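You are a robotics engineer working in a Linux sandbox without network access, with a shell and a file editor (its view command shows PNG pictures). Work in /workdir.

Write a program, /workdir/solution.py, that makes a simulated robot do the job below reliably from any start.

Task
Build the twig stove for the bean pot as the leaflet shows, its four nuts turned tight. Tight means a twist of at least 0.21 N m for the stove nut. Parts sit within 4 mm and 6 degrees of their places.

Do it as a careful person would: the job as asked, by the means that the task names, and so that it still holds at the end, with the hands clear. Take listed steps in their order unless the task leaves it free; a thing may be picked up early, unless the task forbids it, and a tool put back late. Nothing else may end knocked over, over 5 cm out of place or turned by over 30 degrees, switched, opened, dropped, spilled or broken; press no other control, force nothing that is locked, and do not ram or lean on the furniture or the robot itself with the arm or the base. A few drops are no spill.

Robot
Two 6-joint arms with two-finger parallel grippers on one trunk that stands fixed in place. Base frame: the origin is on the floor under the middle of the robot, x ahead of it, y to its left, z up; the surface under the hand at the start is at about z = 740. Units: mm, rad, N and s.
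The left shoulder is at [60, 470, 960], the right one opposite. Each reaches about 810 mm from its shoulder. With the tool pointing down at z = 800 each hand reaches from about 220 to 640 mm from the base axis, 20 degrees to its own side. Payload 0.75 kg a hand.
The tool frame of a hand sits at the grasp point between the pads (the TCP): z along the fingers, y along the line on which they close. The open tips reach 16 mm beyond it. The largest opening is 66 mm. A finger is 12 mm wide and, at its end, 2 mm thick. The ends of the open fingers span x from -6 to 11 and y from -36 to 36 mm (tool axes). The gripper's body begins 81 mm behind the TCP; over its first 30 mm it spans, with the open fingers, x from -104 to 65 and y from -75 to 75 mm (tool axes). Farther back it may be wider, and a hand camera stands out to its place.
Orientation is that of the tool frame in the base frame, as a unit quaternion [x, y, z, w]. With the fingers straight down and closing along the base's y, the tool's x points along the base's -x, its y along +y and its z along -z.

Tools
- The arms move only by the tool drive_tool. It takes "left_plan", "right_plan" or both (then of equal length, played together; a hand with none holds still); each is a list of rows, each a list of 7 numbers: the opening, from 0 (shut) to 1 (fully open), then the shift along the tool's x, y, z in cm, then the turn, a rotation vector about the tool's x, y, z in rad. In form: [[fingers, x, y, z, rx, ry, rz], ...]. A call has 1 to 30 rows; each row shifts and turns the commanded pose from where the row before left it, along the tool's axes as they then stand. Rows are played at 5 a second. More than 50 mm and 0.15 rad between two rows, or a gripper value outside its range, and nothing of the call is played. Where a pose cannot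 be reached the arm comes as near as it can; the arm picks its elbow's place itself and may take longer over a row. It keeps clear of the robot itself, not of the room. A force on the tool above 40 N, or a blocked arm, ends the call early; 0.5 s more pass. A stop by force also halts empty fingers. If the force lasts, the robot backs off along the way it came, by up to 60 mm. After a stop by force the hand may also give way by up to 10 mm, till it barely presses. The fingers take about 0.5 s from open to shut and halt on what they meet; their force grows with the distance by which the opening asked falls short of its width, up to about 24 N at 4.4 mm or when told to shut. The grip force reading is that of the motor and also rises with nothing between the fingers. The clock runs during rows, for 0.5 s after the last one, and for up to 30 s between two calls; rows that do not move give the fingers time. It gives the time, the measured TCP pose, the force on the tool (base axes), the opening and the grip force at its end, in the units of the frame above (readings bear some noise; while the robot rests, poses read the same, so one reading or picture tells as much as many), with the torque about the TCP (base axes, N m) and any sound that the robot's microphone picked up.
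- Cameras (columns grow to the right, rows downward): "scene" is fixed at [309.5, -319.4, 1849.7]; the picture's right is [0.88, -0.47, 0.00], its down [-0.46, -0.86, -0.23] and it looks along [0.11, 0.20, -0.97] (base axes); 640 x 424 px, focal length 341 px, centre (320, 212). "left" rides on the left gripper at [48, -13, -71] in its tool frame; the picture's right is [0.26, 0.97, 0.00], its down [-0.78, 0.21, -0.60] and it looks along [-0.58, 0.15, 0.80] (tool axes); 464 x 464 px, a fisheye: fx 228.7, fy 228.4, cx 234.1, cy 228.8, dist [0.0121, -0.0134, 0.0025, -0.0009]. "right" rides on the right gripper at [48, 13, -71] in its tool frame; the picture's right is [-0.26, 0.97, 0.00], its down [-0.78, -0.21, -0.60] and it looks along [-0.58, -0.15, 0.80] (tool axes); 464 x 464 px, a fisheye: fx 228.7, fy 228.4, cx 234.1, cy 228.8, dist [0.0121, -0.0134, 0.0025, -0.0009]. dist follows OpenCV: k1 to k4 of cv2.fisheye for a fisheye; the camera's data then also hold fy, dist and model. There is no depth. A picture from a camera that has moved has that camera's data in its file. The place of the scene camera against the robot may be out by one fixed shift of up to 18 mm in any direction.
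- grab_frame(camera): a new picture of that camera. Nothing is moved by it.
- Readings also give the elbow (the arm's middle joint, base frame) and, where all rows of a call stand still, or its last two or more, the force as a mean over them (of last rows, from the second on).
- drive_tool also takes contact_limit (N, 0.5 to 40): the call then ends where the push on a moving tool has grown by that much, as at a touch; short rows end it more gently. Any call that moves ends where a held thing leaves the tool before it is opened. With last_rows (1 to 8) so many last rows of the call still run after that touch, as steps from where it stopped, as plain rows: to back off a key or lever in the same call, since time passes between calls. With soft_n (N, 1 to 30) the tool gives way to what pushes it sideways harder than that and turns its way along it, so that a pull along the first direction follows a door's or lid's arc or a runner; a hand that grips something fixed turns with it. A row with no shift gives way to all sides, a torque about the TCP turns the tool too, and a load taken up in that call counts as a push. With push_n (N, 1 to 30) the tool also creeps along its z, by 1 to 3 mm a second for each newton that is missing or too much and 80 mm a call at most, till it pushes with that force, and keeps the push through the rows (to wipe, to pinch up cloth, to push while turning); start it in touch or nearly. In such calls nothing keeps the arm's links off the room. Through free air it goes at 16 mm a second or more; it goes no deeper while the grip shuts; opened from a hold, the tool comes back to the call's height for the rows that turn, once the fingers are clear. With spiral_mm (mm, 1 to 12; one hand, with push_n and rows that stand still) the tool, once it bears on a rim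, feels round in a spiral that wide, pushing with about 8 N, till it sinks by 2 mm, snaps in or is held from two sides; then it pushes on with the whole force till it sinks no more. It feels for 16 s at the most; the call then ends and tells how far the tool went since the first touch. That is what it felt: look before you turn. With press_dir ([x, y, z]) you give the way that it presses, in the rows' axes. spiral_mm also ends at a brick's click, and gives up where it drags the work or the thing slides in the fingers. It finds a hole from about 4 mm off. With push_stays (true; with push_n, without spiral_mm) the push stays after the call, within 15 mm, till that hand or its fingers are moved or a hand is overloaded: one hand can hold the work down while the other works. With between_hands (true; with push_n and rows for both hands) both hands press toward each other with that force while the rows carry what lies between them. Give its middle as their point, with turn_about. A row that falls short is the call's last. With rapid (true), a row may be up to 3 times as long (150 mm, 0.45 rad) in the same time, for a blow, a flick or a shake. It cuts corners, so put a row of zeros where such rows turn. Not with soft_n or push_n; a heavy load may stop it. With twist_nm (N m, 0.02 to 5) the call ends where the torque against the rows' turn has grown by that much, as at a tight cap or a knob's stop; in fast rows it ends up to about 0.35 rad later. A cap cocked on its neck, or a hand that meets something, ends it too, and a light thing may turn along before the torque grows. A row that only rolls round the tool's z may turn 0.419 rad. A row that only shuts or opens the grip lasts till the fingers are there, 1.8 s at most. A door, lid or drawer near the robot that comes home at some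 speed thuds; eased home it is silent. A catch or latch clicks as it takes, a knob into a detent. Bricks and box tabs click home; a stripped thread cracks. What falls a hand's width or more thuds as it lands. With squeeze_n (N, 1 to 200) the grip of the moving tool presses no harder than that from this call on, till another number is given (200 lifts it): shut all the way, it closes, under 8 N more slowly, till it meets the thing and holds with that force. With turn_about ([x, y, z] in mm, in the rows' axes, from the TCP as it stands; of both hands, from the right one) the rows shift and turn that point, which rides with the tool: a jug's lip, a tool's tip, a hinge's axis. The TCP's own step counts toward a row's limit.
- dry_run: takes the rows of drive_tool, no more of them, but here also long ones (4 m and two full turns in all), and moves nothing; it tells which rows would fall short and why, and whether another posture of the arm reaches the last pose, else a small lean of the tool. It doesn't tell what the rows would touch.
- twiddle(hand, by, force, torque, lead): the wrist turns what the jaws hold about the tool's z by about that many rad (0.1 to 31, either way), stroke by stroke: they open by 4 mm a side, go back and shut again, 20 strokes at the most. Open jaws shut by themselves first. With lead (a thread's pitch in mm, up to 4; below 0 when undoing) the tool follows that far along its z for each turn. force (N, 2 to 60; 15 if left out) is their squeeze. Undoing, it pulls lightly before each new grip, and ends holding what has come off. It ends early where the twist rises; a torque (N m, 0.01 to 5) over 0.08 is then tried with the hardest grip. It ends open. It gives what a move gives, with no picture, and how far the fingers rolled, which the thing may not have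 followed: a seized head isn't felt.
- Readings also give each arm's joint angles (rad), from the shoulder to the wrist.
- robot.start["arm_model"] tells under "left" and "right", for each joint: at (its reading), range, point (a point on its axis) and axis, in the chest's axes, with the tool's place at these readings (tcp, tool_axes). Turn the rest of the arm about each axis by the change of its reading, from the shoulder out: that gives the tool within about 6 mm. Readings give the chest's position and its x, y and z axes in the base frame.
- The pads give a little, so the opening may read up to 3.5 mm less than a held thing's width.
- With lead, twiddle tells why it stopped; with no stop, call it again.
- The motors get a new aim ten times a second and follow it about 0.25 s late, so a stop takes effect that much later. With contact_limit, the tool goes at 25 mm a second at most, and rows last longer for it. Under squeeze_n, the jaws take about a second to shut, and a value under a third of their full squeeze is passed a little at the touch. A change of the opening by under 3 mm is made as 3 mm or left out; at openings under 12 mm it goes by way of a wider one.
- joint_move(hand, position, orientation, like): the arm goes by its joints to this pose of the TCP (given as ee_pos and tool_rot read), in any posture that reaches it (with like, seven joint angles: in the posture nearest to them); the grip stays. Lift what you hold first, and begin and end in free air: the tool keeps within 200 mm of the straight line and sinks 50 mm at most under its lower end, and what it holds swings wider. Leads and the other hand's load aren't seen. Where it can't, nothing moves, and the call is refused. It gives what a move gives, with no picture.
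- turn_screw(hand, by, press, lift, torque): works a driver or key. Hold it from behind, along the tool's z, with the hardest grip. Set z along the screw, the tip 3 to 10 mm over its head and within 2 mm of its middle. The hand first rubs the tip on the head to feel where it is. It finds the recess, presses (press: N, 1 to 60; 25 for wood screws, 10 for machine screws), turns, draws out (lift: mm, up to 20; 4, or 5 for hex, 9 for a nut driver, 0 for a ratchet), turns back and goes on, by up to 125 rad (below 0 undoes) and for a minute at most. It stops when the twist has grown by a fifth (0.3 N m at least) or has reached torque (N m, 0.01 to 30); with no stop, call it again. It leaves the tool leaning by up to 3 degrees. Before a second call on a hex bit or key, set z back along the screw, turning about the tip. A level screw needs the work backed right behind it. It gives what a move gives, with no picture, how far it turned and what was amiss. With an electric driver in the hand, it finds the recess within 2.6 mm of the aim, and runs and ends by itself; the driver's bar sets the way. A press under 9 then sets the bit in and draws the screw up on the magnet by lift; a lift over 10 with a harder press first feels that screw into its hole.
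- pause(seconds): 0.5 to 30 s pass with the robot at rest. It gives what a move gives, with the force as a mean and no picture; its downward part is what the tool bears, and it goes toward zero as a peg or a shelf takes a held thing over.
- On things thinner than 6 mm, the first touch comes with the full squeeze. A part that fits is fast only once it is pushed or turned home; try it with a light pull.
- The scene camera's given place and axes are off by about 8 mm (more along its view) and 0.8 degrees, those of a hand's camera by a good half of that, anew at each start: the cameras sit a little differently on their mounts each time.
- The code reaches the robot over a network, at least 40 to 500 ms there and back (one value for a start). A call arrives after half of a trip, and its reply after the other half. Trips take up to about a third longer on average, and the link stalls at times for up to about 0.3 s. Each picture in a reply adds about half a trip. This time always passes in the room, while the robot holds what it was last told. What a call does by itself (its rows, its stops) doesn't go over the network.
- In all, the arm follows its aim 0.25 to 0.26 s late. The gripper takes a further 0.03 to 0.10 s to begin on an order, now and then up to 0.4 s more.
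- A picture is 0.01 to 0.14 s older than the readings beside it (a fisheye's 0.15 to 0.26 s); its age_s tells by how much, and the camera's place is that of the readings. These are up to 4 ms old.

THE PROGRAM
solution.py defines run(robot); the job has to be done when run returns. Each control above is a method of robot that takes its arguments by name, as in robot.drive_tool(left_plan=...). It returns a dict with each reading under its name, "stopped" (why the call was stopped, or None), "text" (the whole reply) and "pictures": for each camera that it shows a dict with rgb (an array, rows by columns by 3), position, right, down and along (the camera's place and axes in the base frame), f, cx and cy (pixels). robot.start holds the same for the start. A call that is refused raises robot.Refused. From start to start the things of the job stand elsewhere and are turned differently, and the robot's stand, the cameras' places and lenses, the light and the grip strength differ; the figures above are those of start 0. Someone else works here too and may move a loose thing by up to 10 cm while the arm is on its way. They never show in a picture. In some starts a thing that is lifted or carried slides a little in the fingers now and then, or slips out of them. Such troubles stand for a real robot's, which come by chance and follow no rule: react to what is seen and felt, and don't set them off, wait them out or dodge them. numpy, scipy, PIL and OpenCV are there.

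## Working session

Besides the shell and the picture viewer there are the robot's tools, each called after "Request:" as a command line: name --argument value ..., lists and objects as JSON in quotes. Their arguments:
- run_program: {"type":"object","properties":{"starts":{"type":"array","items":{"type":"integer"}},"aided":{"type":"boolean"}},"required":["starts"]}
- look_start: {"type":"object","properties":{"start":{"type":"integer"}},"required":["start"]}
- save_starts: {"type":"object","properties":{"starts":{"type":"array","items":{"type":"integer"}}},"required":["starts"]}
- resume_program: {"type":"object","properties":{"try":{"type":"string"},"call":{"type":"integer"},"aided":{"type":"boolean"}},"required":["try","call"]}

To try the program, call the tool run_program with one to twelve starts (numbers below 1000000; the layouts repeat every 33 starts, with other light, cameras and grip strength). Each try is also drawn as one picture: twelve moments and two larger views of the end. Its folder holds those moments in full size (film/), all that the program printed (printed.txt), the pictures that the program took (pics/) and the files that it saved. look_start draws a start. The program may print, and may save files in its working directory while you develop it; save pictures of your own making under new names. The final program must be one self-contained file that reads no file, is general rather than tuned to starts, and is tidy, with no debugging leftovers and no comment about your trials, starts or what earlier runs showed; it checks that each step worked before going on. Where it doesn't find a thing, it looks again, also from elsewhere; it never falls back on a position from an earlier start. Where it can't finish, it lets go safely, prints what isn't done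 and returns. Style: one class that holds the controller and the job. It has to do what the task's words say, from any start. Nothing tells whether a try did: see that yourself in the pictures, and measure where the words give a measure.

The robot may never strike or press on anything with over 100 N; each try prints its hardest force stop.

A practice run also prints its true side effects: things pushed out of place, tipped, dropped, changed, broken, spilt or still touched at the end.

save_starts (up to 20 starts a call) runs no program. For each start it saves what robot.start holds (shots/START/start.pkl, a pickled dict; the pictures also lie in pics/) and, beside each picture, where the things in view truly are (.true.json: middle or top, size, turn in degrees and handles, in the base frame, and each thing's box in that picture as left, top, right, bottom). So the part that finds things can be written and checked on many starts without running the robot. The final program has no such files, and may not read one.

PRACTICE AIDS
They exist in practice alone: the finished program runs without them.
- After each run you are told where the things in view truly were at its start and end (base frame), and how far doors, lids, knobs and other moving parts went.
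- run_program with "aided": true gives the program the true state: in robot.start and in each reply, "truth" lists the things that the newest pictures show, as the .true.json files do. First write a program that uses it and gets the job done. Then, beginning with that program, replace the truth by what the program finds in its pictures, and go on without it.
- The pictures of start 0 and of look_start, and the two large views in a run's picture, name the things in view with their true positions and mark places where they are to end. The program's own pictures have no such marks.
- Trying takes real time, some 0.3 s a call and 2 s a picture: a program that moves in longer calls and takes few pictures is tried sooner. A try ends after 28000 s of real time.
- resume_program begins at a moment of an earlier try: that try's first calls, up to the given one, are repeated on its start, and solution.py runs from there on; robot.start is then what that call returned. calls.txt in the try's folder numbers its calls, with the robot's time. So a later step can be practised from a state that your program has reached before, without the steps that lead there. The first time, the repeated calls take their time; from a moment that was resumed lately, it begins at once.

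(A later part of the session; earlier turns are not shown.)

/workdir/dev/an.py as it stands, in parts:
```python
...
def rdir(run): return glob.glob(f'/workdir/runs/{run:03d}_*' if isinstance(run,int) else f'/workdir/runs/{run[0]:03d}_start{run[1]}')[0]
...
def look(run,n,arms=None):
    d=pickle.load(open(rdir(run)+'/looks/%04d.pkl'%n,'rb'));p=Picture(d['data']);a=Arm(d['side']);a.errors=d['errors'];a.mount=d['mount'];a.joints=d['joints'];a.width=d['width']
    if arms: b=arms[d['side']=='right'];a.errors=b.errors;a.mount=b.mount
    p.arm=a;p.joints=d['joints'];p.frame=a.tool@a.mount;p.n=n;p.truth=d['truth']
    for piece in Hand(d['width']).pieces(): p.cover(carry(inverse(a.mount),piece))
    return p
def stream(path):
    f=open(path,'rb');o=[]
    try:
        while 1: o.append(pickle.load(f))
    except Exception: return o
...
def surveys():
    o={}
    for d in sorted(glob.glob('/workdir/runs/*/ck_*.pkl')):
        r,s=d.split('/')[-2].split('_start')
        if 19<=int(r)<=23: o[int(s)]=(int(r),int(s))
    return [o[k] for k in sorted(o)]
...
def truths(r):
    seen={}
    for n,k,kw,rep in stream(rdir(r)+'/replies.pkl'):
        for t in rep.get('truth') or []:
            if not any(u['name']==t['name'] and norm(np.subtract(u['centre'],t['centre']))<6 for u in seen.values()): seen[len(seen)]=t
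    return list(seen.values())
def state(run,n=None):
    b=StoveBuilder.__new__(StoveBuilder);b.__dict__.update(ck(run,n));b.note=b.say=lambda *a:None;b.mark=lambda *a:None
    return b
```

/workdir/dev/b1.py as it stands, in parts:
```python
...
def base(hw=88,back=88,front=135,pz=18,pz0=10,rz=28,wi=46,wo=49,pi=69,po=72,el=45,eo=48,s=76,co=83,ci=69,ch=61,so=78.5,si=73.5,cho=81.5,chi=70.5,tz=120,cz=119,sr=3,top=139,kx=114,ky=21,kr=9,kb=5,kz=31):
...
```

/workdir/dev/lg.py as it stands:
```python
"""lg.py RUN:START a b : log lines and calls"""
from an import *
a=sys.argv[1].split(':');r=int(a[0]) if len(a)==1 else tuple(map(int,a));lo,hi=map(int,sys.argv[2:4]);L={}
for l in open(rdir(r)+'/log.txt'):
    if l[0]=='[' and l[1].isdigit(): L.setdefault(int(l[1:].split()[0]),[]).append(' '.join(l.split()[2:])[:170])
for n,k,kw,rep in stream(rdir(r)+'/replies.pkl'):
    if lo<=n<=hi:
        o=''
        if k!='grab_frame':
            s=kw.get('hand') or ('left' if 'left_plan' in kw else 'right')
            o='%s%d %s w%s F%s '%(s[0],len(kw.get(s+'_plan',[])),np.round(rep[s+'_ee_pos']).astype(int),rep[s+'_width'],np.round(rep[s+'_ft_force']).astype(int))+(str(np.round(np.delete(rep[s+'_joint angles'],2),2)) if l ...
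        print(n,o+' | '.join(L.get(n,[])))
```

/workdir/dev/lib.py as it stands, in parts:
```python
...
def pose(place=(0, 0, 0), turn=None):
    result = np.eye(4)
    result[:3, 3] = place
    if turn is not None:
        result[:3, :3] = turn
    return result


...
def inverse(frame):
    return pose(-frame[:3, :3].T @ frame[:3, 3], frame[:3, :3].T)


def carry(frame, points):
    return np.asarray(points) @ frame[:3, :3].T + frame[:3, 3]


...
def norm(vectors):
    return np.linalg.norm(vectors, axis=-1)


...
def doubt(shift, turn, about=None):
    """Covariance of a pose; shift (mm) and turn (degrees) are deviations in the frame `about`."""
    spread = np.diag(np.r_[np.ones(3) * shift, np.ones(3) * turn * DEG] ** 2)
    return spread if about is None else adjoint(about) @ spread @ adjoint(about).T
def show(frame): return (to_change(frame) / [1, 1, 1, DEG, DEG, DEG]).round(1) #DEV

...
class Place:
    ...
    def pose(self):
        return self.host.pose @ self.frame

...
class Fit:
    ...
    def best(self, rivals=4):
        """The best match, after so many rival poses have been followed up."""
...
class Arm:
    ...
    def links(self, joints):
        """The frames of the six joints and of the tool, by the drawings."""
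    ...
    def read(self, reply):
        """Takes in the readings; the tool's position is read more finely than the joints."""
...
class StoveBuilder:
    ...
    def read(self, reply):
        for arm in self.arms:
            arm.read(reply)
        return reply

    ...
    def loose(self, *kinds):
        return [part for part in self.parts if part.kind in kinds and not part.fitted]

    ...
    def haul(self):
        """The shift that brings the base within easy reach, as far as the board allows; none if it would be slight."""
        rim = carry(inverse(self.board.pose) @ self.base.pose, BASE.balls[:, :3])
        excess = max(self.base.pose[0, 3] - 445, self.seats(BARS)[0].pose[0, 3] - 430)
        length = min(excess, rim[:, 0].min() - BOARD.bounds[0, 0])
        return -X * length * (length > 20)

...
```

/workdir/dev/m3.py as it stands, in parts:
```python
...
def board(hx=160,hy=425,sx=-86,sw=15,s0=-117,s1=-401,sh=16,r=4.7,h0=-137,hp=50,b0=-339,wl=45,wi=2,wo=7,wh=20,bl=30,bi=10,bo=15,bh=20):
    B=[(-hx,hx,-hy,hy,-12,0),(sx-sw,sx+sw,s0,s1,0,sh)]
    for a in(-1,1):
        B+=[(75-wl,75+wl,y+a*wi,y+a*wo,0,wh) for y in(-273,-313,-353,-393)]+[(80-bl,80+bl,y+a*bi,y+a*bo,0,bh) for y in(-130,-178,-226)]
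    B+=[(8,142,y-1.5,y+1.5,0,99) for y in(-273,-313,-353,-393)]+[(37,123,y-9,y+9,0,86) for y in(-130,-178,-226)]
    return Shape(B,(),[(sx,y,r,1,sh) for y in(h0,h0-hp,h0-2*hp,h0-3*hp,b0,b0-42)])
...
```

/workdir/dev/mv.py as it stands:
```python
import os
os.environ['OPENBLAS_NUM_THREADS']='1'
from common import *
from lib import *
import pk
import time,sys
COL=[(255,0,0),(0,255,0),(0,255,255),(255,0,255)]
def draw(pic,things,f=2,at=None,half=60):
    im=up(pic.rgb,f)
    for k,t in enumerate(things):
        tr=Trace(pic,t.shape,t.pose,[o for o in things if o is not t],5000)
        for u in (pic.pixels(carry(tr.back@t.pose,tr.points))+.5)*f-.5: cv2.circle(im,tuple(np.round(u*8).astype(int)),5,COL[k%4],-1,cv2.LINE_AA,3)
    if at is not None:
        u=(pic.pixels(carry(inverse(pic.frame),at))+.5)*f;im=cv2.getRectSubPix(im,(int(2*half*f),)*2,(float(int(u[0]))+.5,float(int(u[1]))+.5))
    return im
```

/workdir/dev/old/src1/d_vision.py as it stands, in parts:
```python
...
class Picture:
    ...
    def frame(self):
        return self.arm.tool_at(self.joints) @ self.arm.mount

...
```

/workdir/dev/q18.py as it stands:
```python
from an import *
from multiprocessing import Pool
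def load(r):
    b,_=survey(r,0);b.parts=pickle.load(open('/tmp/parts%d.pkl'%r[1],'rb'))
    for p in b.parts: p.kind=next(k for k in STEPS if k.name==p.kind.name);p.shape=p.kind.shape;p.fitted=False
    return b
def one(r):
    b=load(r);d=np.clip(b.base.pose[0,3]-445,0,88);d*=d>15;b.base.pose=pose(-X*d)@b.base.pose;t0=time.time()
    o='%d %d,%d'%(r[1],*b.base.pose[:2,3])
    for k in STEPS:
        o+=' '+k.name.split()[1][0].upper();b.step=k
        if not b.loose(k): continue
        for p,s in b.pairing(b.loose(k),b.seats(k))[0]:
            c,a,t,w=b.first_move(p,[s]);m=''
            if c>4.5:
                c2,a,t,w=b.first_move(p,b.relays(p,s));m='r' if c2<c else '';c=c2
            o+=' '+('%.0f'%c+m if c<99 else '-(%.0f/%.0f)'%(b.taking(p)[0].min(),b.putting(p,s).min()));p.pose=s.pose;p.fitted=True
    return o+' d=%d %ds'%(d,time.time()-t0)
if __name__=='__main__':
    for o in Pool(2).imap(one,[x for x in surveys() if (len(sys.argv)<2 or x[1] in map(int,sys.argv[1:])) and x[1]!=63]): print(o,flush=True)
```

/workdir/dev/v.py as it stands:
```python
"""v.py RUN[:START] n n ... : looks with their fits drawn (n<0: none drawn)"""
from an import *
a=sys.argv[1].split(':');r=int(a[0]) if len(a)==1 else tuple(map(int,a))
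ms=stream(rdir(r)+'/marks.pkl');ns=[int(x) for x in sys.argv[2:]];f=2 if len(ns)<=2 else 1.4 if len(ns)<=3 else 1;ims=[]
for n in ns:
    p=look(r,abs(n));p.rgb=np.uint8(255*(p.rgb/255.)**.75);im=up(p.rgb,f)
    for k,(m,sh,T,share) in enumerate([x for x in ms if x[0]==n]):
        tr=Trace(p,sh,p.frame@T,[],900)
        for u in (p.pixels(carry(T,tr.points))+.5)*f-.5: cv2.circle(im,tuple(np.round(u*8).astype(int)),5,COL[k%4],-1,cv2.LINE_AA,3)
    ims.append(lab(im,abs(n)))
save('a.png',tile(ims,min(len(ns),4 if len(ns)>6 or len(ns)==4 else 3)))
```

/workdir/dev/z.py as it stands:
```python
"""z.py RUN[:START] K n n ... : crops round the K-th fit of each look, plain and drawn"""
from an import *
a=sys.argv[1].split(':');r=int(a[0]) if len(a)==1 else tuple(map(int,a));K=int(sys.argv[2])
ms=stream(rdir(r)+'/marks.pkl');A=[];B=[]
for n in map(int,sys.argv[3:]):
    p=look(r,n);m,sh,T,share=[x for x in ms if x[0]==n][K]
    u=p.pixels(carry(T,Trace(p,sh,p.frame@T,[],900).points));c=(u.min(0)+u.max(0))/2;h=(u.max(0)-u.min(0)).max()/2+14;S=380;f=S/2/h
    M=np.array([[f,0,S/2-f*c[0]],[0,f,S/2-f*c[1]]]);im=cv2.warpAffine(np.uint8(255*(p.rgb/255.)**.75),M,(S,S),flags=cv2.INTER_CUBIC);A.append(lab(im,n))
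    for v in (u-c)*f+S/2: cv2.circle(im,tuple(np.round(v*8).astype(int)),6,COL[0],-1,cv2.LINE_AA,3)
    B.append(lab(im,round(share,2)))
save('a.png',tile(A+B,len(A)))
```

```bash
cd /workdir/dev; cat > /tmp/e.py <<'E'
from q18 import *
for r in surveys():
    try: b=load(r)
    except Exception as x: print(r,x);continue
    t=b.loose(TOPS)[0];B=b.base.pose[:3,3]+b.haul();L,R=b.left.shoulder,b.right.shoulder
    bb=inverse(b.board.pose)@b.base.pose
    print(r[1],'board',b.board.pose[:2,3].round(),'yaw %.0f'%show(b.board.pose)[5],'base on board',bb[:2,3].round(),show(bb)[5].round(),'haul %.0f'%-b.haul()[0],'->',B[:2].round(),'rL %.0f rR %.0f'%(norm((B-L)[:2]),norm((B-R)[:2])),'top r %.0f'%norm((t.middle-L)[:2]))
E
python - < /tmp/e.py
```

```text
33 board [430. -64.] yaw -1 base on board [61.  0.] 0.0 haul 45 -> [445. -64.] rL 659 rR 559 top r 481
34 board [437.  -1.] yaw 1 base on board [61. -0.] 0.0 haul 53 -> [445.   0.] rL 607 rR 608 top r 454
35 board [485. -11.] yaw -1 base on board [60. -0.] 0.0 haul 86 -> [460. -12.] rL 626 rR 608 top r 513
36 board [384. -59.] yaw 0 base on board [60.  0.] -0.0 haul -0 -> [445. -58.] rL 653 rR 564 top r 433
37 board [ 387. -111.] yaw -0 base on board [60. -0.] -0.0 haul 0 -> [ 447. -111.] rL 698 rR 528 top r 464
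38 board [432. -55.] yaw -2 base on board [60. -0.] -0.0 haul 47 -> [445. -57.] rL 652 rR 565 top r 484
39 board [ 381. -102.] yaw 1 base on board [60. -0.] 0.0 haul -0 -> [ 441. -101.] rL 687 rR 530 top r 447
40 board [478.  -6.] yaw 0 base on board [60. -0.] -0.0 haul 86 -> [452.  -6.] rL 617 rR 607 top r 500
41 board [383. -12.] yaw 0 base on board [60.  0.] 0.0 haul -0 -> [443. -12.] rL 616 rR 597 top r 410
42 board [ 484. -106.] yaw 0 base on board [60.  0.] 0.0 haul 86 -> [ 459. -106.] rL 701 rR 540 top r 543
43 board [ 384. -108.] yaw 0 base on board [-5. 11.] -178.0 haul 63 -> [317. -97.] rL 623 rR 453 top r 458
44 board [382.   4.] yaw -1 base on board [60.  0.] -0.0 haul -0 -> [442.   3.] rL 603 rR 608 top r 410
45 board [377. -55.] yaw 1 base on board [60. -0.] 0.0 haul -0 -> [438. -54.] rL 646 rR 562 top r 420
46 board [426. -56.] yaw 0 base on board [60. -0.] -0.0 haul 41 -> [445. -56.] rL 652 rR 566 top r 469
47 board [383.  -6.] yaw -2 base on board [60.  0.] -0.0 haul -0 -> [443.  -8.] rL 613 rR 600 top r 423
48 board [386.  -9.] yaw -0 base on board [60.  1.] -0.0 haul 0 -> [446.  -9.] rL 615 rR 601 top r 415
49 board [427. -63.] yaw -1 base on board [60.  0.] -0.0 haul 43 -> [445. -64.] rL 658 rR 560 top r 478
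50 board [480. -23.] yaw -0 base on board [60. -0.] -0.0 haul 86 -> [454. -23.] rL 631 rR 596 top r 507
51 board [483. -63.] yaw 1 base on board [-61.   9.] -2.0 haul -0 -> [422. -55.] rL 638 rR 550 top r 519
52 board [383. -65.] yaw 0 base on board [60.  1.] -0.0 haul -0 -> [443. -64.] rL 658 rR 558 top r 435
53 board [480. -17.] yaw -1 base on board [60.  0.] 0.0 haul 86 -> [455. -17.] rL 627 rR 601 top r 512
54 board [417. -49.] yaw -2 base on board [60. -0.] -0.0 haul 32 -> [445. -51.] rL 648 rR 569 top r 468
55 board [ 418. -169.] yaw 3 base on board [60. -0.] -0.0 haul 33 -> [ 445. -167.] rL 744 rR 490 top r 508
56 board [478. -58.] yaw 0 base on board [60.  0.] 0.0 haul 86 -> [452. -57.] rL 657 rR 569 top r 515
57 board [384. -94.] yaw 1 base on board [60.  0.] -0.0 haul -0 -> [444. -93.] rL 682 rR 538 top r 449
58 board [422. -58.] yaw -0 base on board [60.  0.] -0.0 haul 37 -> [445. -58.] rL 654 rR 564 top r 468
59 board [433. -11.] yaw -0 base on board [60.  0.] -0.0 haul 47 -> [445. -11.] rL 616 rR 599 top r 460
60 board [384. -56.] yaw 0 base on board [60.  0.] -0.0 haul -0 -> [444. -56.] rL 651 rR 565 top r 431
61 board [517.  20.] yaw -2 base on board [60.  0.] -0.0 haul 86 -> [491.  18.] rL 625 rR 651 top r 543
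62 board [486. -13.] yaw -0 base on board [60.  0.] -0.0 haul 85 -> [460. -13.] rL 627 rR 608 top r 512
63 board [377. -55.] yaw 1 base on board [60. -0.] 0.0 haul -0 -> [437. -54.] rL 646 rR 561 top r 421
64 board [465. -52.] yaw -3 base on board [60.  0.] 0.0 haul 80 -> [445. -55.] rL 651 rR 566 top r 520
65 board [382.  -9.] yaw -2 base on board [60.  0.] 0.0 haul -0 -> [442. -11.] rL 614 rR 597 top r 424
```

```bash
cd /workdir/dev; cat > /tmp/e.py <<'E'
from an import *
np.set_printoptions(precision=3,suppress=True,linewidth=200)
def go(r,lo,hi):
    M=dict(stream(rdir(r)+'/moves.pkl'))
    for n,k,kw,rep in stream(rdir(r)+'/replies.pkl'):
        if k=='grab_frame' or not lo<=n<=hi: continue
        s=kw.get('hand') or ('left' if 'left_plan' in kw else 'right')
        a=Arm(s);a.read(rep);F=np.array(rep[s+'_ft_force'])
        c=M[n][s=='right'][0]
        print(n,s[0],len(kw.get(s+'_plan',[])),'STOP' if rep['stopped'] else '    ',np.round(rep[s+'_ee_pos']),'w',a.width,'cmd-q',(c-a.joints).round(2),'lead',(a.links(c)[-1]-a.links(a.joints)[-1])[:3,3].round(),'F',F.round(),'tilt %.0f'%(180-(a.joints[[1,2,4]].sum())/DEG))
go((46,42),96,101);go((46,43),97,103);go((46,55),92,99);go((46,61),85,89);go((46,61),106,113)
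E
python - < /tmp/e.py
```

```text
96 r 1      [ 431. -126.  790.] w 37.8 cmd-q [ 0.   -0.01 -0.    0.   -0.   -0.  ] lead [1. 3. 3.] F [1. 3. 4.] tilt -1
97 r 1      [ 430. -126.  789.] w 17.9 cmd-q [ 0.   -0.01 -0.    0.   -0.   -0.  ] lead [1. 2. 4.] F [2. 1. 6.] tilt -1
98 r 7      [ 423. -134.  790.] w 17.9 cmd-q [ 0.04 -0.04  0.01  0.01  0.02  0.02] lead [-14.  14.  18.] F [ 23.  15. -13.] tilt 0
99 r 8      [ 403. -140.  792.] w 17.9 cmd-q [ 0.08 -0.03  0.01  0.03  0.02  0.  ] lead [-31.  28.  14.] F [25.  8. -4.] tilt -1
100 r 8      [ 380. -138.  792.] w 17.9 cmd-q [ 0.11 -0.03  0.01  0.04  0.01 -0.01] lead [-45.  37.  11.] F [23.  0. -6.] tilt -1
101 r 8 STOP [ 364. -133.  792.] w 17.9 cmd-q [ 0.15 -0.04  0.03  0.05  0.    0.  ] lead [-65.  40.   8.] F [-5. -3. -3.] tilt -1
97 r 1      [490. -80. 793.] w 37.9 cmd-q [-0.   -0.   -0.03 -0.    0.01  0.01] lead [ 6.  1. 10.] F [-11.  -8.   2.] tilt 5
98 r 1      [491. -81. 793.] w 37.9 cmd-q [-0.   -0.01 -0.01 -0.    0.    0.  ] lead [5. 1. 8.] F [-3. -2.  2.] tilt 5
99 r 1      [491. -81. 792.] w 17.8 cmd-q [-0.   -0.01 -0.01 -0.    0.01  0.01] lead [5. 1. 8.] F [-1. -1.  6.] tilt 5
100 r 6      [488. -89. 793.] w 17.9 cmd-q [ 0.03 -0.04  0.    0.    0.03  0.  ] lead [-10.  13.  24.] F [ 26.  17. -11.] tilt 7
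101 r 7      [478. -99. 793.] w 17.9 cmd-q [ 0.07 -0.04  0.    0.01  0.03 -0.01] lead [-29.  30.  22.] F [ 29.  14. -10.] tilt 6
102 r 8      [ 460. -100.  794.] w 17.9 cmd-q [ 0.11 -0.04  0.    0.03  0.03 -0.01] lead [-47.  46.  20.] F [28.  6. -7.] tilt 6
103 r 8 STOP [449. -95. 793.] w 17.9 cmd-q [ 0.15 -0.05  0.03  0.04  0.02 -0.  ] lead [-70.  56.  19.] F [ 2.  2. -2.] tilt 6
92 r 7      [ 372. -188.  790.] w 38.0 cmd-q [ 0.   -0.01  0.    0.   -0.01 -0.01] lead [1. 2. 2.] F [ 0. -1.  4.] tilt 1
93 r 1      [ 373. -187.  790.] w 38.0 cmd-q [ 0.   -0.01 -0.01  0.    0.   -0.  ] lead [4. 4. 5.] F [-4. -4.  1.] tilt 1
94 r 1      [ 373. -187.  790.] w 17.8 cmd-q [ 0.   -0.01 -0.01  0.   -0.   -0.  ] lead [4. 4. 5.] F [-4. -4.  2.] tilt 1
95 r 5      [ 372. -188.  791.] w 18.0 cmd-q [ 0.02 -0.04  0.02  0.    0.01  0.01] lead [-6.  5. 13.] F [ 17.  10. -11.] tilt 2
96 r 6      [ 364. -193.  792.] w 18.0 cmd-q [ 0.04 -0.03  0.01  0.01  0.03  0.01] lead [-16.  10.  11.] F [ 20.   9. -13.] tilt 2
97 r 6      [ 355. -194.  793.] w 18.0 cmd-q [ 0.06 -0.03  0.01  0.02  0.02  0.  ] lead [-24.  17.   8.] F [ 21.   6. -12.] tilt 1
98 r 6      [ 348. -193.  794.] w 18.0 cmd-q [ 0.09 -0.02  0.02  0.03  0.01  0.  ] lead [-33.  22.   4.] F [26.  4. -5.] tilt 2
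99 r 5      [ 348. -193.  793.] w 18.0 cmd-q [ 0.11  0.01  0.02  0.04  0.01 -0.01] lead [-45.  24.  -8.] F [19. -8. 11.] tilt 2
85 l 7      [469.   3. 797.] w 38.2 cmd-q [ 0.   -0.01 -0.   -0.01 -0.   -0.  ] lead [ 1. -3.  6.] F [ 2. -1.  4.] tilt 13
86 l 1      [470.   4. 797.] w 17.9 cmd-q [-0.   -0.01 -0.   -0.   -0.   -0.  ] lead [ 0. -3.  6.] F [-6.  6.  3.] tilt 13
87 l 7      [466.  14. 799.] w 18.0 cmd-q [-0.04 -0.05  0.01 -0.    0.02 -0.  ] lead [-17. -16.  25.] F [ 24. -18.  -9.] tilt 15
88 l 8      [456.  25. 801.] w 17.9 cmd-q [-0.09 -0.04  0.   -0.02  0.03  0.  ] lead [-45. -36.  20.] F [ 27. -12.  -8.] tilt 15
89 l 10 STOP [443.  28. 801.] w 17.7 cmd-q [-0.16 -0.04  0.03 -0.04  0.01  0.01] lead [-84. -56.  14.] F [-8.  6. -2.] tilt 14
106 l 1      [445.  62. 791.] w 37.7 cmd-q [-0.   -0.01 -0.02 -0.    0.01 -0.  ] lead [ 3. -6. 12.] F [-4.  4.  2.] tilt 0
107 l 1      [444.  62. 791.] w 37.7 cmd-q [-0.   -0.01 -0.02 -0.    0.01 -0.  ] lead [ 3. -5. 12.] F [-4.  4.  0.] tilt 0
108 l 1      [444.  61. 792.] w 37.7 cmd-q [ 0.   -0.01 -0.02 -0.    0.01  0.  ] lead [ 4. -4. 12.] F [-8.  8.  1.] tilt 0
109 l 1      [444.  60. 794.] w 17.8 cmd-q [ 0.   -0.01 -0.01  0.    0.    0.  ] lead [ 4. -4. 11.] F [-7.  6.  1.] tilt 0
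110 l 6      [444.  63. 795.] w 18.2 cmd-q [-0.02 -0.05  0.01 -0.    0.02 -0.02] lead [-10.  -9.  23.] F [ 24. -21. -10.] tilt 2
111 l 7      [433.  72. 799.] w 17.9 cmd-q [-0.05 -0.03  0.   -0.02  0.03 -0.01] lead [-27. -20.  17.] F [ 22. -12.  -9.] tilt 1
112 l 7      [428.  74. 800.] w 17.9 cmd-q [-0.1  -0.03  0.02 -0.03  0.02  0.  ] lead [-50. -33.  10.] F [ 27. -11.  -5.] tilt 1
113 l 8 STOP [413.  74. 798.] w 17.9 cmd-q [-0.14 -0.02  0.03 -0.05  0.02  0.01] lead [-71. -43.   5.] F [ 0.  0. -1.] tilt 1
```

```bash
cd /workdir/dev; python lg.py 46:34 44 63 j | cut -c1-200; python - <<'E'
from an import *
print([ (t['name'],t['centre'],t.get('size'),t.get('turn')) for t in truths((46,34)) if 'bar' in t['name']])
b=state((46,34),0)
import glob
for n in (0,):
  for f in sorted(glob.glob(rdir((46,34))+'/ck_*'),key=lambda f:int(f.split('_')[-1][:-4]))[1:3]:
    b=state((46,34),int(f.split('_')[-1][:-4]));p=b.loose(BARS)[0];print(f,p.middle,p.pose[:3,:3],carry(inverse(b.board.pose),p.middle))
E
python z.py 46:34 0 48 60 80
```

```text
44 r27 [ 345 -467  964] w66.0 F[ 8  1 -1] [ 0.06 -0.15  2.07 -0.08  1.28  0.04]
45 l15 [586 102 858] w66.0 F[-8  5  1] [0.58 0.8  1.09 0.16 0.72 1.52]
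46 drift 0.84 337.21 0.15 [-0.1 0.8 0.1 0.2 0. 0. ] | * search 1 [] [] | CHECKPOINT searched | * move twig bar 4.05 right 1
47 l14 [360 450 963] w66.0 F[7 0 0] [ 0.08 -0.14  2.06 -0.02  1.21  0.07]
48 r18 [ 265 -131  791] w66.0 F[2 1 2] [0.78 0.41 2.18 1.17 0.56 1.19]
49 again twig bar 0.69 415.64 12.82 [ 0.3 7.6 -4.7 16.3 2. 0.3]
50 r26 [ 261 -123  784] w66.0 F[2 2 3] [0.68 0.54 2.24 1.68 0.81 0.56]settle [ 1.2 -0.13 -0.74]
51 r7 [ 266 -122  777] w66.0 F[ 0 -1  3] [0.67 0.57 2.23 1.73 0.82 0.55]TEXT stops so far: 1, the hardest at 40 N / stopped in row 7 (right hand): the force on the tool passed its limit at 40 N (the r
52 r3 [ 266 -122  776] w66.0 F[0 0 0] [0.67 0.57 2.23 1.73 0.82 0.55]TEXT stops so far: 1, the hardest at 40 N
53 r9 [ 266 -124  813] w66.0 F[ 4  2 -6] [0.67 0.44 2.26 1.61 0.8  0.7 ]TEXT stops so far: 1, the hardest at 40 N
54 r0 [ 266 -124  814] w66.0 F[ 2  1 -2] [0.67 0.44 2.26 1.61 0.8  0.71]TEXT stops so far: 1, the hardest at 40 N
55 r17 [ 305 -153  857] w66.0 F[-1  0 -5] [0.69 0.41 1.78 0.51 1.14 0.35]TEXT stops so far: 1, the hardest at 40 N
56 wide 0.73 0.71 [ 0.7 3.1 1.5 0. -0.5 -0.2] | drift 0.73 1654.26 2.51 [ 0.8 3.1 1.9 0.1 -0.5 -0.2]
57 r11 [282 -86 875] w66.0 F[-4 -8  0] [ 1.13  0.61  1.34 -0.19  1.5   0.78]TEXT stops so far: 1, the hardest at 40 N
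58 wide 0.73 0.73 [ 0.7 0.8 0.1 0. -0.3 -0.2] | drift 0.73 1530.06 0.64 [ 0.7 0.8 0.2 0.1 -0.2 -0.2] | * found twig bar 0.69 570.0 [ -2.6 -4. 6.7 -11.4 -0.7 4.1] | * move twig bar 4.42 right 1
59 r23 [ 263 -129  790] w66.0 F[1 1 3] [0.76 0.42 2.25 1.48 0.57 0.81]TEXT stops so far: 1, the hardest at 40 N
60 wide 0.69 0.67 [ 3.7 8.2 -5.8 16.9 -0. -1.4] | again twig bar 0.69 409.19 15.29 [ 3.7 8.1 -5.8 16.8 -0. -1.6]
61 r23 [ 267 -122  790] w66.0 F[ -8 -12  33] [0.65 0.56 2.28 1.83 0.91 0.42]TEXT stops so far: 1, the hardest at 40 N | settle [-5.9 1.37 -8.42]
62 r1 [ 273 -121  792] w66.0 F[-2 -2 23] [0.65 0.56 2.29 1.9  0.91 0.38]TEXT stops so far: 2, the hardest at 59 N / stopped in row 1 (right hand): the force on the tool passed its limit at 59 N (the r
63 r3 [ 266 -122  790] w66.0 F[-2 -3  2] [0.65 0.56 2.28 1.84 0.91 0.4 ]TEXT stops so far: 2, the hardest at 59 N
[('twig bar', [273.0, -108.0, 758.0], [58.0, 12.0, 36.0], None)]
/workdir/runs/046_start34/ck_46.pkl [ 283.34 -102.84  758.13] [[ 1.    0.05  0.07]
 [ 0.05  0.26 -0.96]
 [-0.07  0.96  0.26]] [-156.83  -99.23    6.26]
/workdir/runs/046_start34/ck_90.pkl [ 281.3  -102.42  759.88] [[ 1.    0.01  0.08]
 [ 0.09 -0.06 -0.99]
 [-0.01  1.   -0.06]] [-158.85  -98.78    8.01]Traceback (most recent call last):
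  File "/workdir/dev/z.py", line 6, in <module>
    p=look(r,n);m,sh,T,share=[x for x in ms if x[0]==n][K]
  File "/workdir/dev/an.py", line 6, in look
    d=pickle.load(open(rdir(run)+'/looks/%04d.pkl'%n,'rb'));p=Picture(d['data']);a=Arm(d['side']);a.errors=d['errors'];a.mount=d['mount'];a.joints=d['joints'];a.width=d['width']
                  ~~~~^^^^^^^^^^^^^^^^^^^^^^^^^^^^^^^^^^^^
FileNotFoundError: [Errno 2] No such file or directory: '/workdir/runs/046_start34/looks/0048.pkl'
```

```bash
cd /workdir/dev; python z.py 46:34 0 49 60 80
```

```text
(no output)
```

View /workdir/view/a.png

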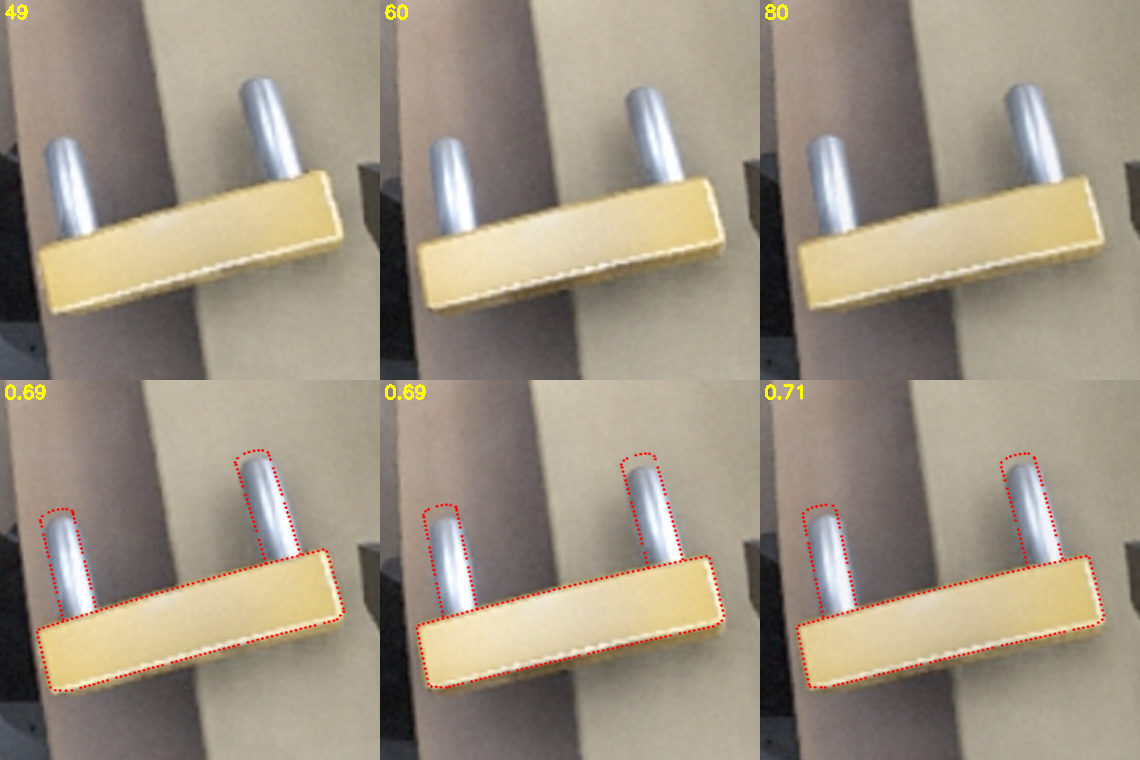

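```bash
cd /workdir/dev; python lg.py 46:34 240 252 j | cut -c1-170; cat q21.py; cat q17.py; grep -l "inserted twig bar" /workdir/runs/*/log.txt
```

```text
240 r0 [ 484 -146  966] w65.8 F[ 7  8 -1] [ 0.78  0.72  0.82 -0.34  1.66  1.78]TEXT stops so far: 3, the hardest at 59 N
241 r8 [ 479 -172  935] w65.8 F[10 10  1] [ 0.71  0.48  1.34 -0.26  1.18  2.14]TEXT stops so far: 3, the hardest at 59 N
242 wide 0.72 0.71 [-0.4 1. -1.9 -0.5 -0.6 -0.1] | drift 0.72 1909.3 4.19 [-0.3 0.9 -1.7 -0.4 -0.6 -0.1]
243 r15 [ 522 -250  915] w65.8 F[-9 -2 -2] [0.28 0.54 1.34 0.47 1.23 2.51]TEXT stops so far: 3, the hardest at 59 N
244 wide 0.72 0.72 [ 1.7 2.1 1.9 0.3 0.2 -0.2] | drift 0.72 2178.49 0.67 [ 1.6 2.1 2. 0.3 0.1 -0.2] | * found fire brick 0.65 785.75 [-0.4 1.4 0.6 0.4 -0.8 -0. ] | * move
245 r3 [ 523 -250  916] w65.8 F[1 0 2] [0.28 0.54 1.33 0.47 1.23 2.51]TEXT stops so far: 3, the hardest at 59 N
246 r9 [ 524 -252  953] w65.8 F[ 0  1 -5] [0.28 0.51 1.26 0.44 1.32 2.57]TEXT stops so far: 3, the hardest at 59 N
247 r0 [ 524 -252  953] w65.8 F[ 0  0 -5] [0.28 0.51 1.26 0.44 1.32 2.57]TEXT stops so far: 3, the hardest at 59 N
249 r9 [ 524 -253  954] w65.8 F[ 2  0 -4] [0.27 0.5  1.26 0.44 1.32 2.56]TEXT stops so far: 3, the hardest at 59 N
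250 r9 [ 525 -254  991] w65.8 F[ 0  0 -4] [0.27 0.48 1.17 0.43 1.42 2.62]TEXT stops so far: 3, the hardest at 59 N
251 r0 [ 525 -254  992] w65.8 F[ 0  0 -4] [0.27 0.48 1.17 0.43 1.42 2.62]TEXT stops so far: 3, the hardest at 59 N
252 r8 [ 518 -247  918] w65.8 F[2 0 3] [0.29 0.53 1.35 0.47 1.22 2.17]TEXT stops so far: 3, the hardest at 59 N
"""replay of hold fits: run ck first last"""
from an import *
a=sys.argv[1].split(':');r=int(a[0]) if len(a)==1 else tuple(map(int,a))
b=state(r,int(sys.argv[2]));arm=[a for a in b.arms if a.load][0]
b.note=lambda *a:print('  ',*[round(float(x),2) if isinstance(x,(float,np.floating)) else x for x in a],end='')
for n in lookn(r):
    if int(sys.argv[2])<n<=int(sys.argv[3]):
        p=look(r,n);arm.joints=p.joints;p.arm=arm;arm.load.pose=arm.tool@arm.hold;print(n,end='')
        b.check_hold(arm,p);k=arm.load
        print('  ',k.middle.round(),round(np.arccos(k.pose[2,2])/DEG),[(t['centre'],t.get('tilt')) for t in p.truth if t['name']==k.kind.name and norm(k.middle-t['centre'])<20])
from q10 import *
from multiprocessing import Pool
def one(r):
    b,ps=survey(r);t0=time.time();S=Search(ps,b.board,b.things());W=[k for k in STEPS for _ in k.seats];P=S.find(W,.48);T=truths(r)+truth(r[1]%33)
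    pickle.dump(P,open('/tmp/parts%d.pkl'%r[1],'wb'))
    B,Tp=tb(r[1]%33);C=B@inverse(upright(b.base.pose,752))
    out='%d %2.0fs'%(r[1],time.time()-t0)
    for k in STEPS:
        out+=' '+k.name.split()[1][0].upper()
        for p in P:
            if p.kind is k:
                e=min([norm(carry(C,p.middle)-t['centre']) for t in T if t['name']==k.name]+[99]);sh=[l[1] for l in S.log if norm(l[3]-p.middle)<1e-6][0];tl=np.arccos(min(1,p.pose[2,2]))/DEG
                out+=' %02d'%(sh*100)+('' if e<9 or k is NUTS else '!%d'%e)+('<%d'%tl if tl>8 else '')
        out+=' MISS'*(len(k.seats)-sum(p.kind is k for p in P))
    if S.wanted: out+=str((np.round(S.leads[:3]).tolist(),np.round(S.blind_spots(50,3)).tolist()))
    return out
if __name__=='__main__':
    for o in Pool(2).imap(one,[x for x in surveys() if len(sys.argv)<2 or x[1] in map(int,sys.argv[1:])]): print(o,flush=True)
/workdir/runs/044_start36/log.txt
/workdir/runs/045_start36/log.txt
```

```bash
cd /workdir/dev; cat > /tmp/e.py <<'E'
from an import *
import copy
FULL=copy.copy(BAR);FULL.chamfered=False
for r in ((46,34),(44,36),(45,36)):
    ms=[m for m in stream(rdir(r)+'/marks.pkl') if abs(m[1].radius-BAR.radius)<1.5]
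    for n,sh,T,share in ms:
        p=look(r,n);G=p.frame@T
        if r[0]==46:
            G=state(r,90).loose(BARS)[0].pose
        o=[]
        for S in (BAR,FULL):
            m=Fit([p],S,G,doubt(3,5,pose(BAR.middle))).best()
            o.append('%.2f %s lean %.0f side %.0f'%(m.share,carry(m.pose,BAR.middle).round(),np.arctan2(m.pose[2,1],m.pose[2,2])/DEG,np.arcsin(m.pose[2,0])/DEG))
        print(r[0],n,' | '.join(o),[(t['centre'],t.get('tilt')) for t in p.truth or [] if t['name']=='twig bar'])
E
python - < /tmp/e.py
```

```text
46 49 0.73 [284. -97. 759.] lean 92 side -3 | 0.73 [284. -97. 759.] lean 92 side -3 [([273.0, -108.0, 758.0], 90)]
46 60 0.67 [285. -96. 760.] lean 97 side -1 | 0.67 [285. -96. 760.] lean 97 side -1 [([273.0, -108.0, 758.0], 90)]
46 80 0.72 [285. -97. 760.] lean 94 side -2 | 0.72 [285. -97. 760.] lean 94 side -2 [([273.0, -108.0, 758.0], 90)]
44 711 0.78 [ 365. -240.  770.] lean 1 side 1 | 0.78 [ 365. -240.  770.] lean 1 side 1 [([360.0, -240.0, 770.0], 0)]
44 718 0.77 [ 367. -239.  791.] lean 2 side 0 | 0.77 [ 367. -239.  791.] lean 2 side 0 [([362.0, -240.0, 790.0], 0)]
44 721 0.70 [331. -60. 818.] lean 0 side -0 | 0.70 [331. -60. 818.] lean 0 side -0 [([329.0, -59.0, 816.0], 3)]
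44 723 0.70 [332. -60. 811.] lean 1 side -1 | 0.70 [332. -60. 811.] lean 1 side -1 [([330.0, -59.0, 810.0], 2)]
44 729 0.68 [328. -59. 797.] lean -10 side 0 | 0.68 [328. -59. 797.] lean -10 side 0 [([329.0, -58.0, 794.0], 2)]
44 732 0.64 [326. -59. 793.] lean -1 side 1 | 0.64 [326. -59. 793.] lean -1 side 1 [([328.0, -58.0, 790.0], 7)]
44 736 0.57 [337. -58. 812.] lean 6 side -2 | 0.57 [337. -58. 812.] lean 6 side -2 [([336.0, -57.0, 811.0], 8)]
44 743 0.65 [328. -59. 795.] lean -8 side 1 | 0.65 [328. -59. 795.] lean -8 side 1 [([330.0, -58.0, 791.0], 1)]
44 746 0.66 [326. -54. 793.] lean 0 side 2 | 0.66 [326. -54. 793.] lean 0 side 2 [([328.0, -58.0, 790.0], 8)]
44 750 0.62 [334. -61. 813.] lean -0 side 1 | 0.62 [334. -61. 813.] lean -0 side 1 [([335.0, -60.0, 811.0], 8)]
44 756 0.65 [335. -56. 806.] lean 4 side -4 | 0.65 [335. -56. 806.] lean 4 side -4 [([335.0, -55.0, 804.0], 10)]
44 758 0.64 [336. -58. 811.] lean 6 side -0 | 0.64 [336. -58. 811.] lean 6 side -0 [([335.0, -58.0, 811.0], 8)]
44 765 0.64 [328. -59. 800.] lean -4 side -2 | 0.64 [328. -59. 800.] lean -4 side -2 [([329.0, -59.0, 798.0], 3)]
44 768 0.62 [326. -59. 793.] lean -0 side -0 | 0.62 [326. -59. 793.] lean -0 side -0 [([328.0, -58.0, 791.0], 7)]
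44 773 0.62 [337. -58. 808.] lean 11 side 0 | 0.62 [337. -58. 808.] lean 11 side 0 [([333.0, -58.0, 808.0], 9)]
44 780 0.64 [326. -59. 801.] lean -3 side -0 | 0.64 [326. -59. 801.] lean -3 side -0 [([329.0, -59.0, 798.0], 4)]
44 794 0.61 [332. -60. 815.] lean 1 side -2 | 0.61 [332. -60. 815.] lean 1 side -2 [([331.0, -60.0, 814.0], 7)]
44 799 0.68 [332. -59. 811.] lean 3 side -2 | 0.68 [332. -59. 811.] lean 3 side -2 [([331.0, -59.0, 810.0], 4)]
44 806 0.64 [328. -58. 805.] lean -6 side 3 | 0.64 [328. -58. 805.] lean -6 side 3 [([329.0, -58.0, 802.0], 2)]
44 808 0.60 [335. -59. 814.] lean 3 side -3 | 0.60 [335. -59. 814.] lean 3 side -3 [([335.0, -58.0, 813.0], 8)]
44 814 0.66 [334. -57. 806.] lean 1 side -0 | 0.66 [334. -57. 806.] lean 1 side -0 [([335.0, -57.0, 804.0], 7)]
44 816 0.63 [337. -59. 811.] lean 5 side 1 | 0.63 [337. -59. 811.] lean 5 side 1 [([335.0, -58.0, 811.0], 7)]
44 823 0.60 [327. -59. 806.] lean -2 side -2 | 0.60 [327. -59. 806.] lean -2 side -2 [([330.0, -58.0, 802.0], 3)]
44 826 0.62 [335. -58. 812.] lean -2 side 0 | 0.62 [335. -58. 812.] lean -2 side 0 [([336.0, -57.0, 810.0], 6)]
44 833 0.64 [333. -56. 806.] lean 3 side 1 | 0.64 [333. -56. 806.] lean 3 side 1 [([335.0, -55.0, 804.0], 9)]
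44 838 0.56 [337. -58. 812.] lean 4 side -4 | 0.56 [337. -58. 812.] lean 4 side -4 [([336.0, -57.0, 810.0], 8)]
44 845 0.64 [327. -59. 799.] lean -3 side -1 | 0.64 [327. -59. 799.] lean -3 side -1 [([329.0, -58.0, 797.0], 4)]
44 848 0.67 [326. -54. 793.] lean 1 side 1 | 0.67 [326. -54. 793.] lean 1 side 1 [([328.0, -57.0, 791.0], 8)]
44 866 0.67 [335. -58. 807.] lean -29 side -3 | 0.67 [335. -58. 807.] lean -29 side -3 [([331.0, -58.0, 814.0], 6)]
44 870 0.61 [332. -58. 810.] lean -8 side 0 | 0.61 [332. -58. 810.] lean -8 side 0 [([324.0, -57.0, 816.0], 35)]
44 889 0.60 [ 372. -264.  764.] lean -89 side 7 | 0.60 [ 372. -264.  764.] lean -89 side 7 [([374.0, -264.0, 775.0], 47)]
44 893 0.60 [ 374. -260.  761.] lean -90 side -4 | 0.60 [ 374. -260.  761.] lean -90 side -4 [([377.0, -262.0, 781.0], 48)]
44 896 0.52 [ 375. -260.  751.] lean -89 side 1 | 0.52 [ 375. -260.  751.] lean -89 side 1 [([378.0, -261.0, 772.0], 48)]
44 899 0.69 [ 386. -262.  757.] lean 74 side -9 | 0.69 [ 386. -262.  757.] lean 74 side -9 [([383.0, -262.0, 758.0], 90)]
44 901 0.62 [ 386. -261.  756.] lean 79 side -7 | 0.62 [ 386. -261.  756.] lean 79 side -7 [([383.0, -262.0, 758.0], 90)]
44 921 0.63 [ 378. -276.  757.] lean 76 side -11 | 0.63 [ 378. -276.  757.] lean 76 side -11 [([374.0, -277.0, 758.0], 90)]
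44 929 0.62 [ 376. -274.  773.] lean 79 side -3 | 0.62 [ 376. -274.  773.] lean 79 side -3 [([373.0, -275.0, 773.0], 90)]
44 931 0.65 [ 372. -263.  772.] lean 85 side 5 | 0.65 [ 372. -263.  772.] lean 85 side 5 [([368.0, -263.0, 769.0], 101)]
44 935 0.62 [ 373. -263.  768.] lean 90 side 8 | 0.62 [ 373. -263.  768.] lean 90 side 8 [([369.0, -263.0, 765.0], 105)]
44 940 0.47 [ 376. -262.  764.] lean 93 side 0 | 0.47 [ 376. -262.  764.] lean 93 side 0 [([372.0, -262.0, 764.0], 115)]
44 942 0.53 [ 374. -260.  764.] lean 95 side -0 | 0.53 [ 374. -260.  764.] lean 95 side -0 [([370.0, -261.0, 765.0], 113)]
44 948 0.64 [ 377. -261.  762.] lean 91 side 1 | 0.64 [ 377. -261.  762.] lean 91 side 1 [([373.0, -262.0, 763.0], 108)]
44 951 0.69 [ 373. -262.  760.] lean 79 side 0 | 0.69 [ 373. -262.  760.] lean 79 side 0 [([370.0, -262.0, 758.0], 90)]
45 711 0.80 [ 365. -239.  770.] lean 1 side 1 | 0.80 [ 365. -239.  770.] lean 1 side 1 [([360.0, -240.0, 770.0], 0)]
45 717 0.79 [ 366. -241.  787.] lean 2 side 0 | 0.79 [ 366. -241.  787.] lean 2 side 0 [([361.0, -241.0, 786.0], 0)]
45 720 0.70 [329. -59. 818.] lean -9 side -5 | 0.70 [329. -59. 818.] lean -9 side -5 [([329.0, -58.0, 816.0], 3)]
45 724 0.73 [332. -57. 812.] lean 1 side 1 | 0.73 [332. -57. 812.] lean 1 side 1 [([330.0, -57.0, 811.0], 2)]
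45 730 0.69 [329. -59. 797.] lean -9 side -1 | 0.69 [329. -59. 797.] lean -9 side -1 [([330.0, -58.0, 794.0], 3)]
45 733 0.66 [329. -58. 792.] lean -6 side -2 | 0.66 [329. -58. 792.] lean -6 side -2 [([330.0, -57.0, 790.0], 0)]
45 736 0.73 [330. -57. 791.] lean 9 side 2 | 0.73 [330. -57. 791.] lean 9 side 2 [([330.0, -57.0, 790.0], 0)]
```

```bash
cd /workdir/dev; python lg.py 46:61 232 259 | sed 's/TEXT stops so far[^|]*//' | cut -c1-210; python v.py 46:61 250 253; cat pk.py
```

```text
232 r1 [ 594 -205  835] w31.7 F[-6 -3  0] | settle [ 0.77 -0.01 1.66]
233 r1 [ 595 -205  835] w17.7 F[-7 -3  1] | gripped 17.7 18
234 r10 [ 594 -205  870] w17.7 F[ 3  1 -7] 
235 hold 17.7 0.8 634 2.89 [-0.7 0.2 -2.4 0.1 -0.2 0.9] | put 3.13
236 r30 [297 -43 947] w17.7 F[ 8 12 -3] 
237 r10 [294 -43 830] w17.7 F[1 2 1] | CHECKPOINT hover | joints [ 0.98 0.61 1.48 0.26 1.05 -1.75]
238 hold 17.7 0.84 624 2.8 [-0.5 0.3 -2.1 0.2 -0.4 0.9] | drift 0.77 668.06 26.17 [-0.8 0.8 6.1 0. -2.6 0.2]
239 r6 [288 -43 820] w17.7 F[4 7 0] | settle [6.6 1.65 7.58]
240 r5 [294 -45 822] w17.7 F[-2 -3 -6] | settle [0.83 3.29 5.66]
241 r1 [294 -44 825] w17.7 F[-2 -3 -5] | settle [0.54 1.66 2.88]
242 r1 [295 -41 828] w17.7 F[-4 -7 -4] | settle [-0.87 -0.73 -0.72]
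243 hold 17.7 0.83 632 4.66 [-0.7 0.3 -2.5 0.2 2.7 0.7] | drift 0.67 677.92 24.33 [-0.5 0.1 5.3 -0.1 -2.5 0.1]
244 r5 [296 -40 827] w17.7 F[-4 -6 -2] | lower 5.0 [-0.65 -2.55 -7.25] [-4.4 -6. -1.7]
245 r1 [295 -42 823] w17.7 F[1 2 4] | lower 2.0 [ 0.25 -0.64 -3.16] [1.3 2.4 4.1]
246 r1 [294 -41 822] w17.7 F[0 2 6] | lower -1.0 [ 1. -1.17 -2.46] [-0.3 2.3 5.5]
247 r1 [294 -41 822] w17.7 F[-2  0  8] | lower -4.0 [ 1.32 -1.61 -2.15] [-1.6 0.1 7.9]
248 hold 17.7 0.85 639 2.94 [-0.8 0.4 -2.3 0.2 4. 0.8] | drift 0.69 659.33 26.92 [-0.6 0.5 5.8 -0.1 -2.7 0.2] | in 0 3.39 0.88 [ 1.08 0.83 -0.01] | * inserted fire brick 0 3.39 0.88
249 r1 [296 -43 819] w28.7 F[1 1 3] TEXT heard: thud / stops so far: 2
250 r9 [296 -42 857] w28.7 F[ 1  1 -5] 
251 wide 0.36 0.18 [ 11. 6.4 4.6 -11.4 0.5 3.6] | again fire brick 0.36 519.0 4.98 [ 8.1 5.5 -1.6 0.3 -4.9 3.8] | * move fire brick 0.06 left 1
252 r25 [ 358 -451  959] w28.7 F[7 0 0] 
253 l30 [330  -6 888] w31.7 F[-6  9  0] 
254 l6 [288 -49 850] w31.7 F[1 0 3] 
255 wide 0.38 0.42 [18.3 0.9 2.5 0.4 7.4 3.3] | again fire brick 0.38 546.01 12.06 [8.9 0.3 1.9 0.5 0.7 3.4]
256 l7 [281 -45 844] w31.7 F[  6 -12  -3] | settle [-1.66 0.18 0.19]
257 l7 [280 -44 824] w31.7 F[ 1 -1  2] | settle [-0.72 -0.7 -0.2 ]
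258 l1 [280 -43 823] w0.0 F[-1  2  2] | gripped 0.0 18 | SETBACK the fingers did not get the fire brick
259 l3 [281 -43 823] w0.0 F[ 2 -8  0] 
"""pickle shapes and kinds by name, so that checkpoints survive edits"""
import copyreg,lib
def named(n): return getattr(lib,n)
def red(o):
    for k,v in vars(lib).items():
        if v is o: return named,(k,)
    return object.__reduce_ex__(o,2)
copyreg.pickle(lib.Shape,red);copyreg.pickle(lib.Kind,red)Traceback (most recent call last):
  File "/workdir/dev/v.py", line 6, in <module>
    p=look(r,abs(n));p.rgb=np.uint8(255*(p.rgb/255.)**.75);im=up(p.rgb,f)
  File "/workdir/dev/an.py", line 6, in look
    d=pickle.load(open(rdir(run)+'/looks/%04d.pkl'%n,'rb'));p=Picture(d['data']);a=Arm(d['side']);a.errors=d['errors'];a.mount=d['mount'];a.joints=d['joints'];a.width=d['width']
                  ~~~~^^^^^^^^^^^^^^^^^^^^^^^^^^^^^^^^^^^^
FileNotFoundError: [Errno 2] No such file or directory: '/workdir/runs/046_start61/looks/0250.pkl'
```

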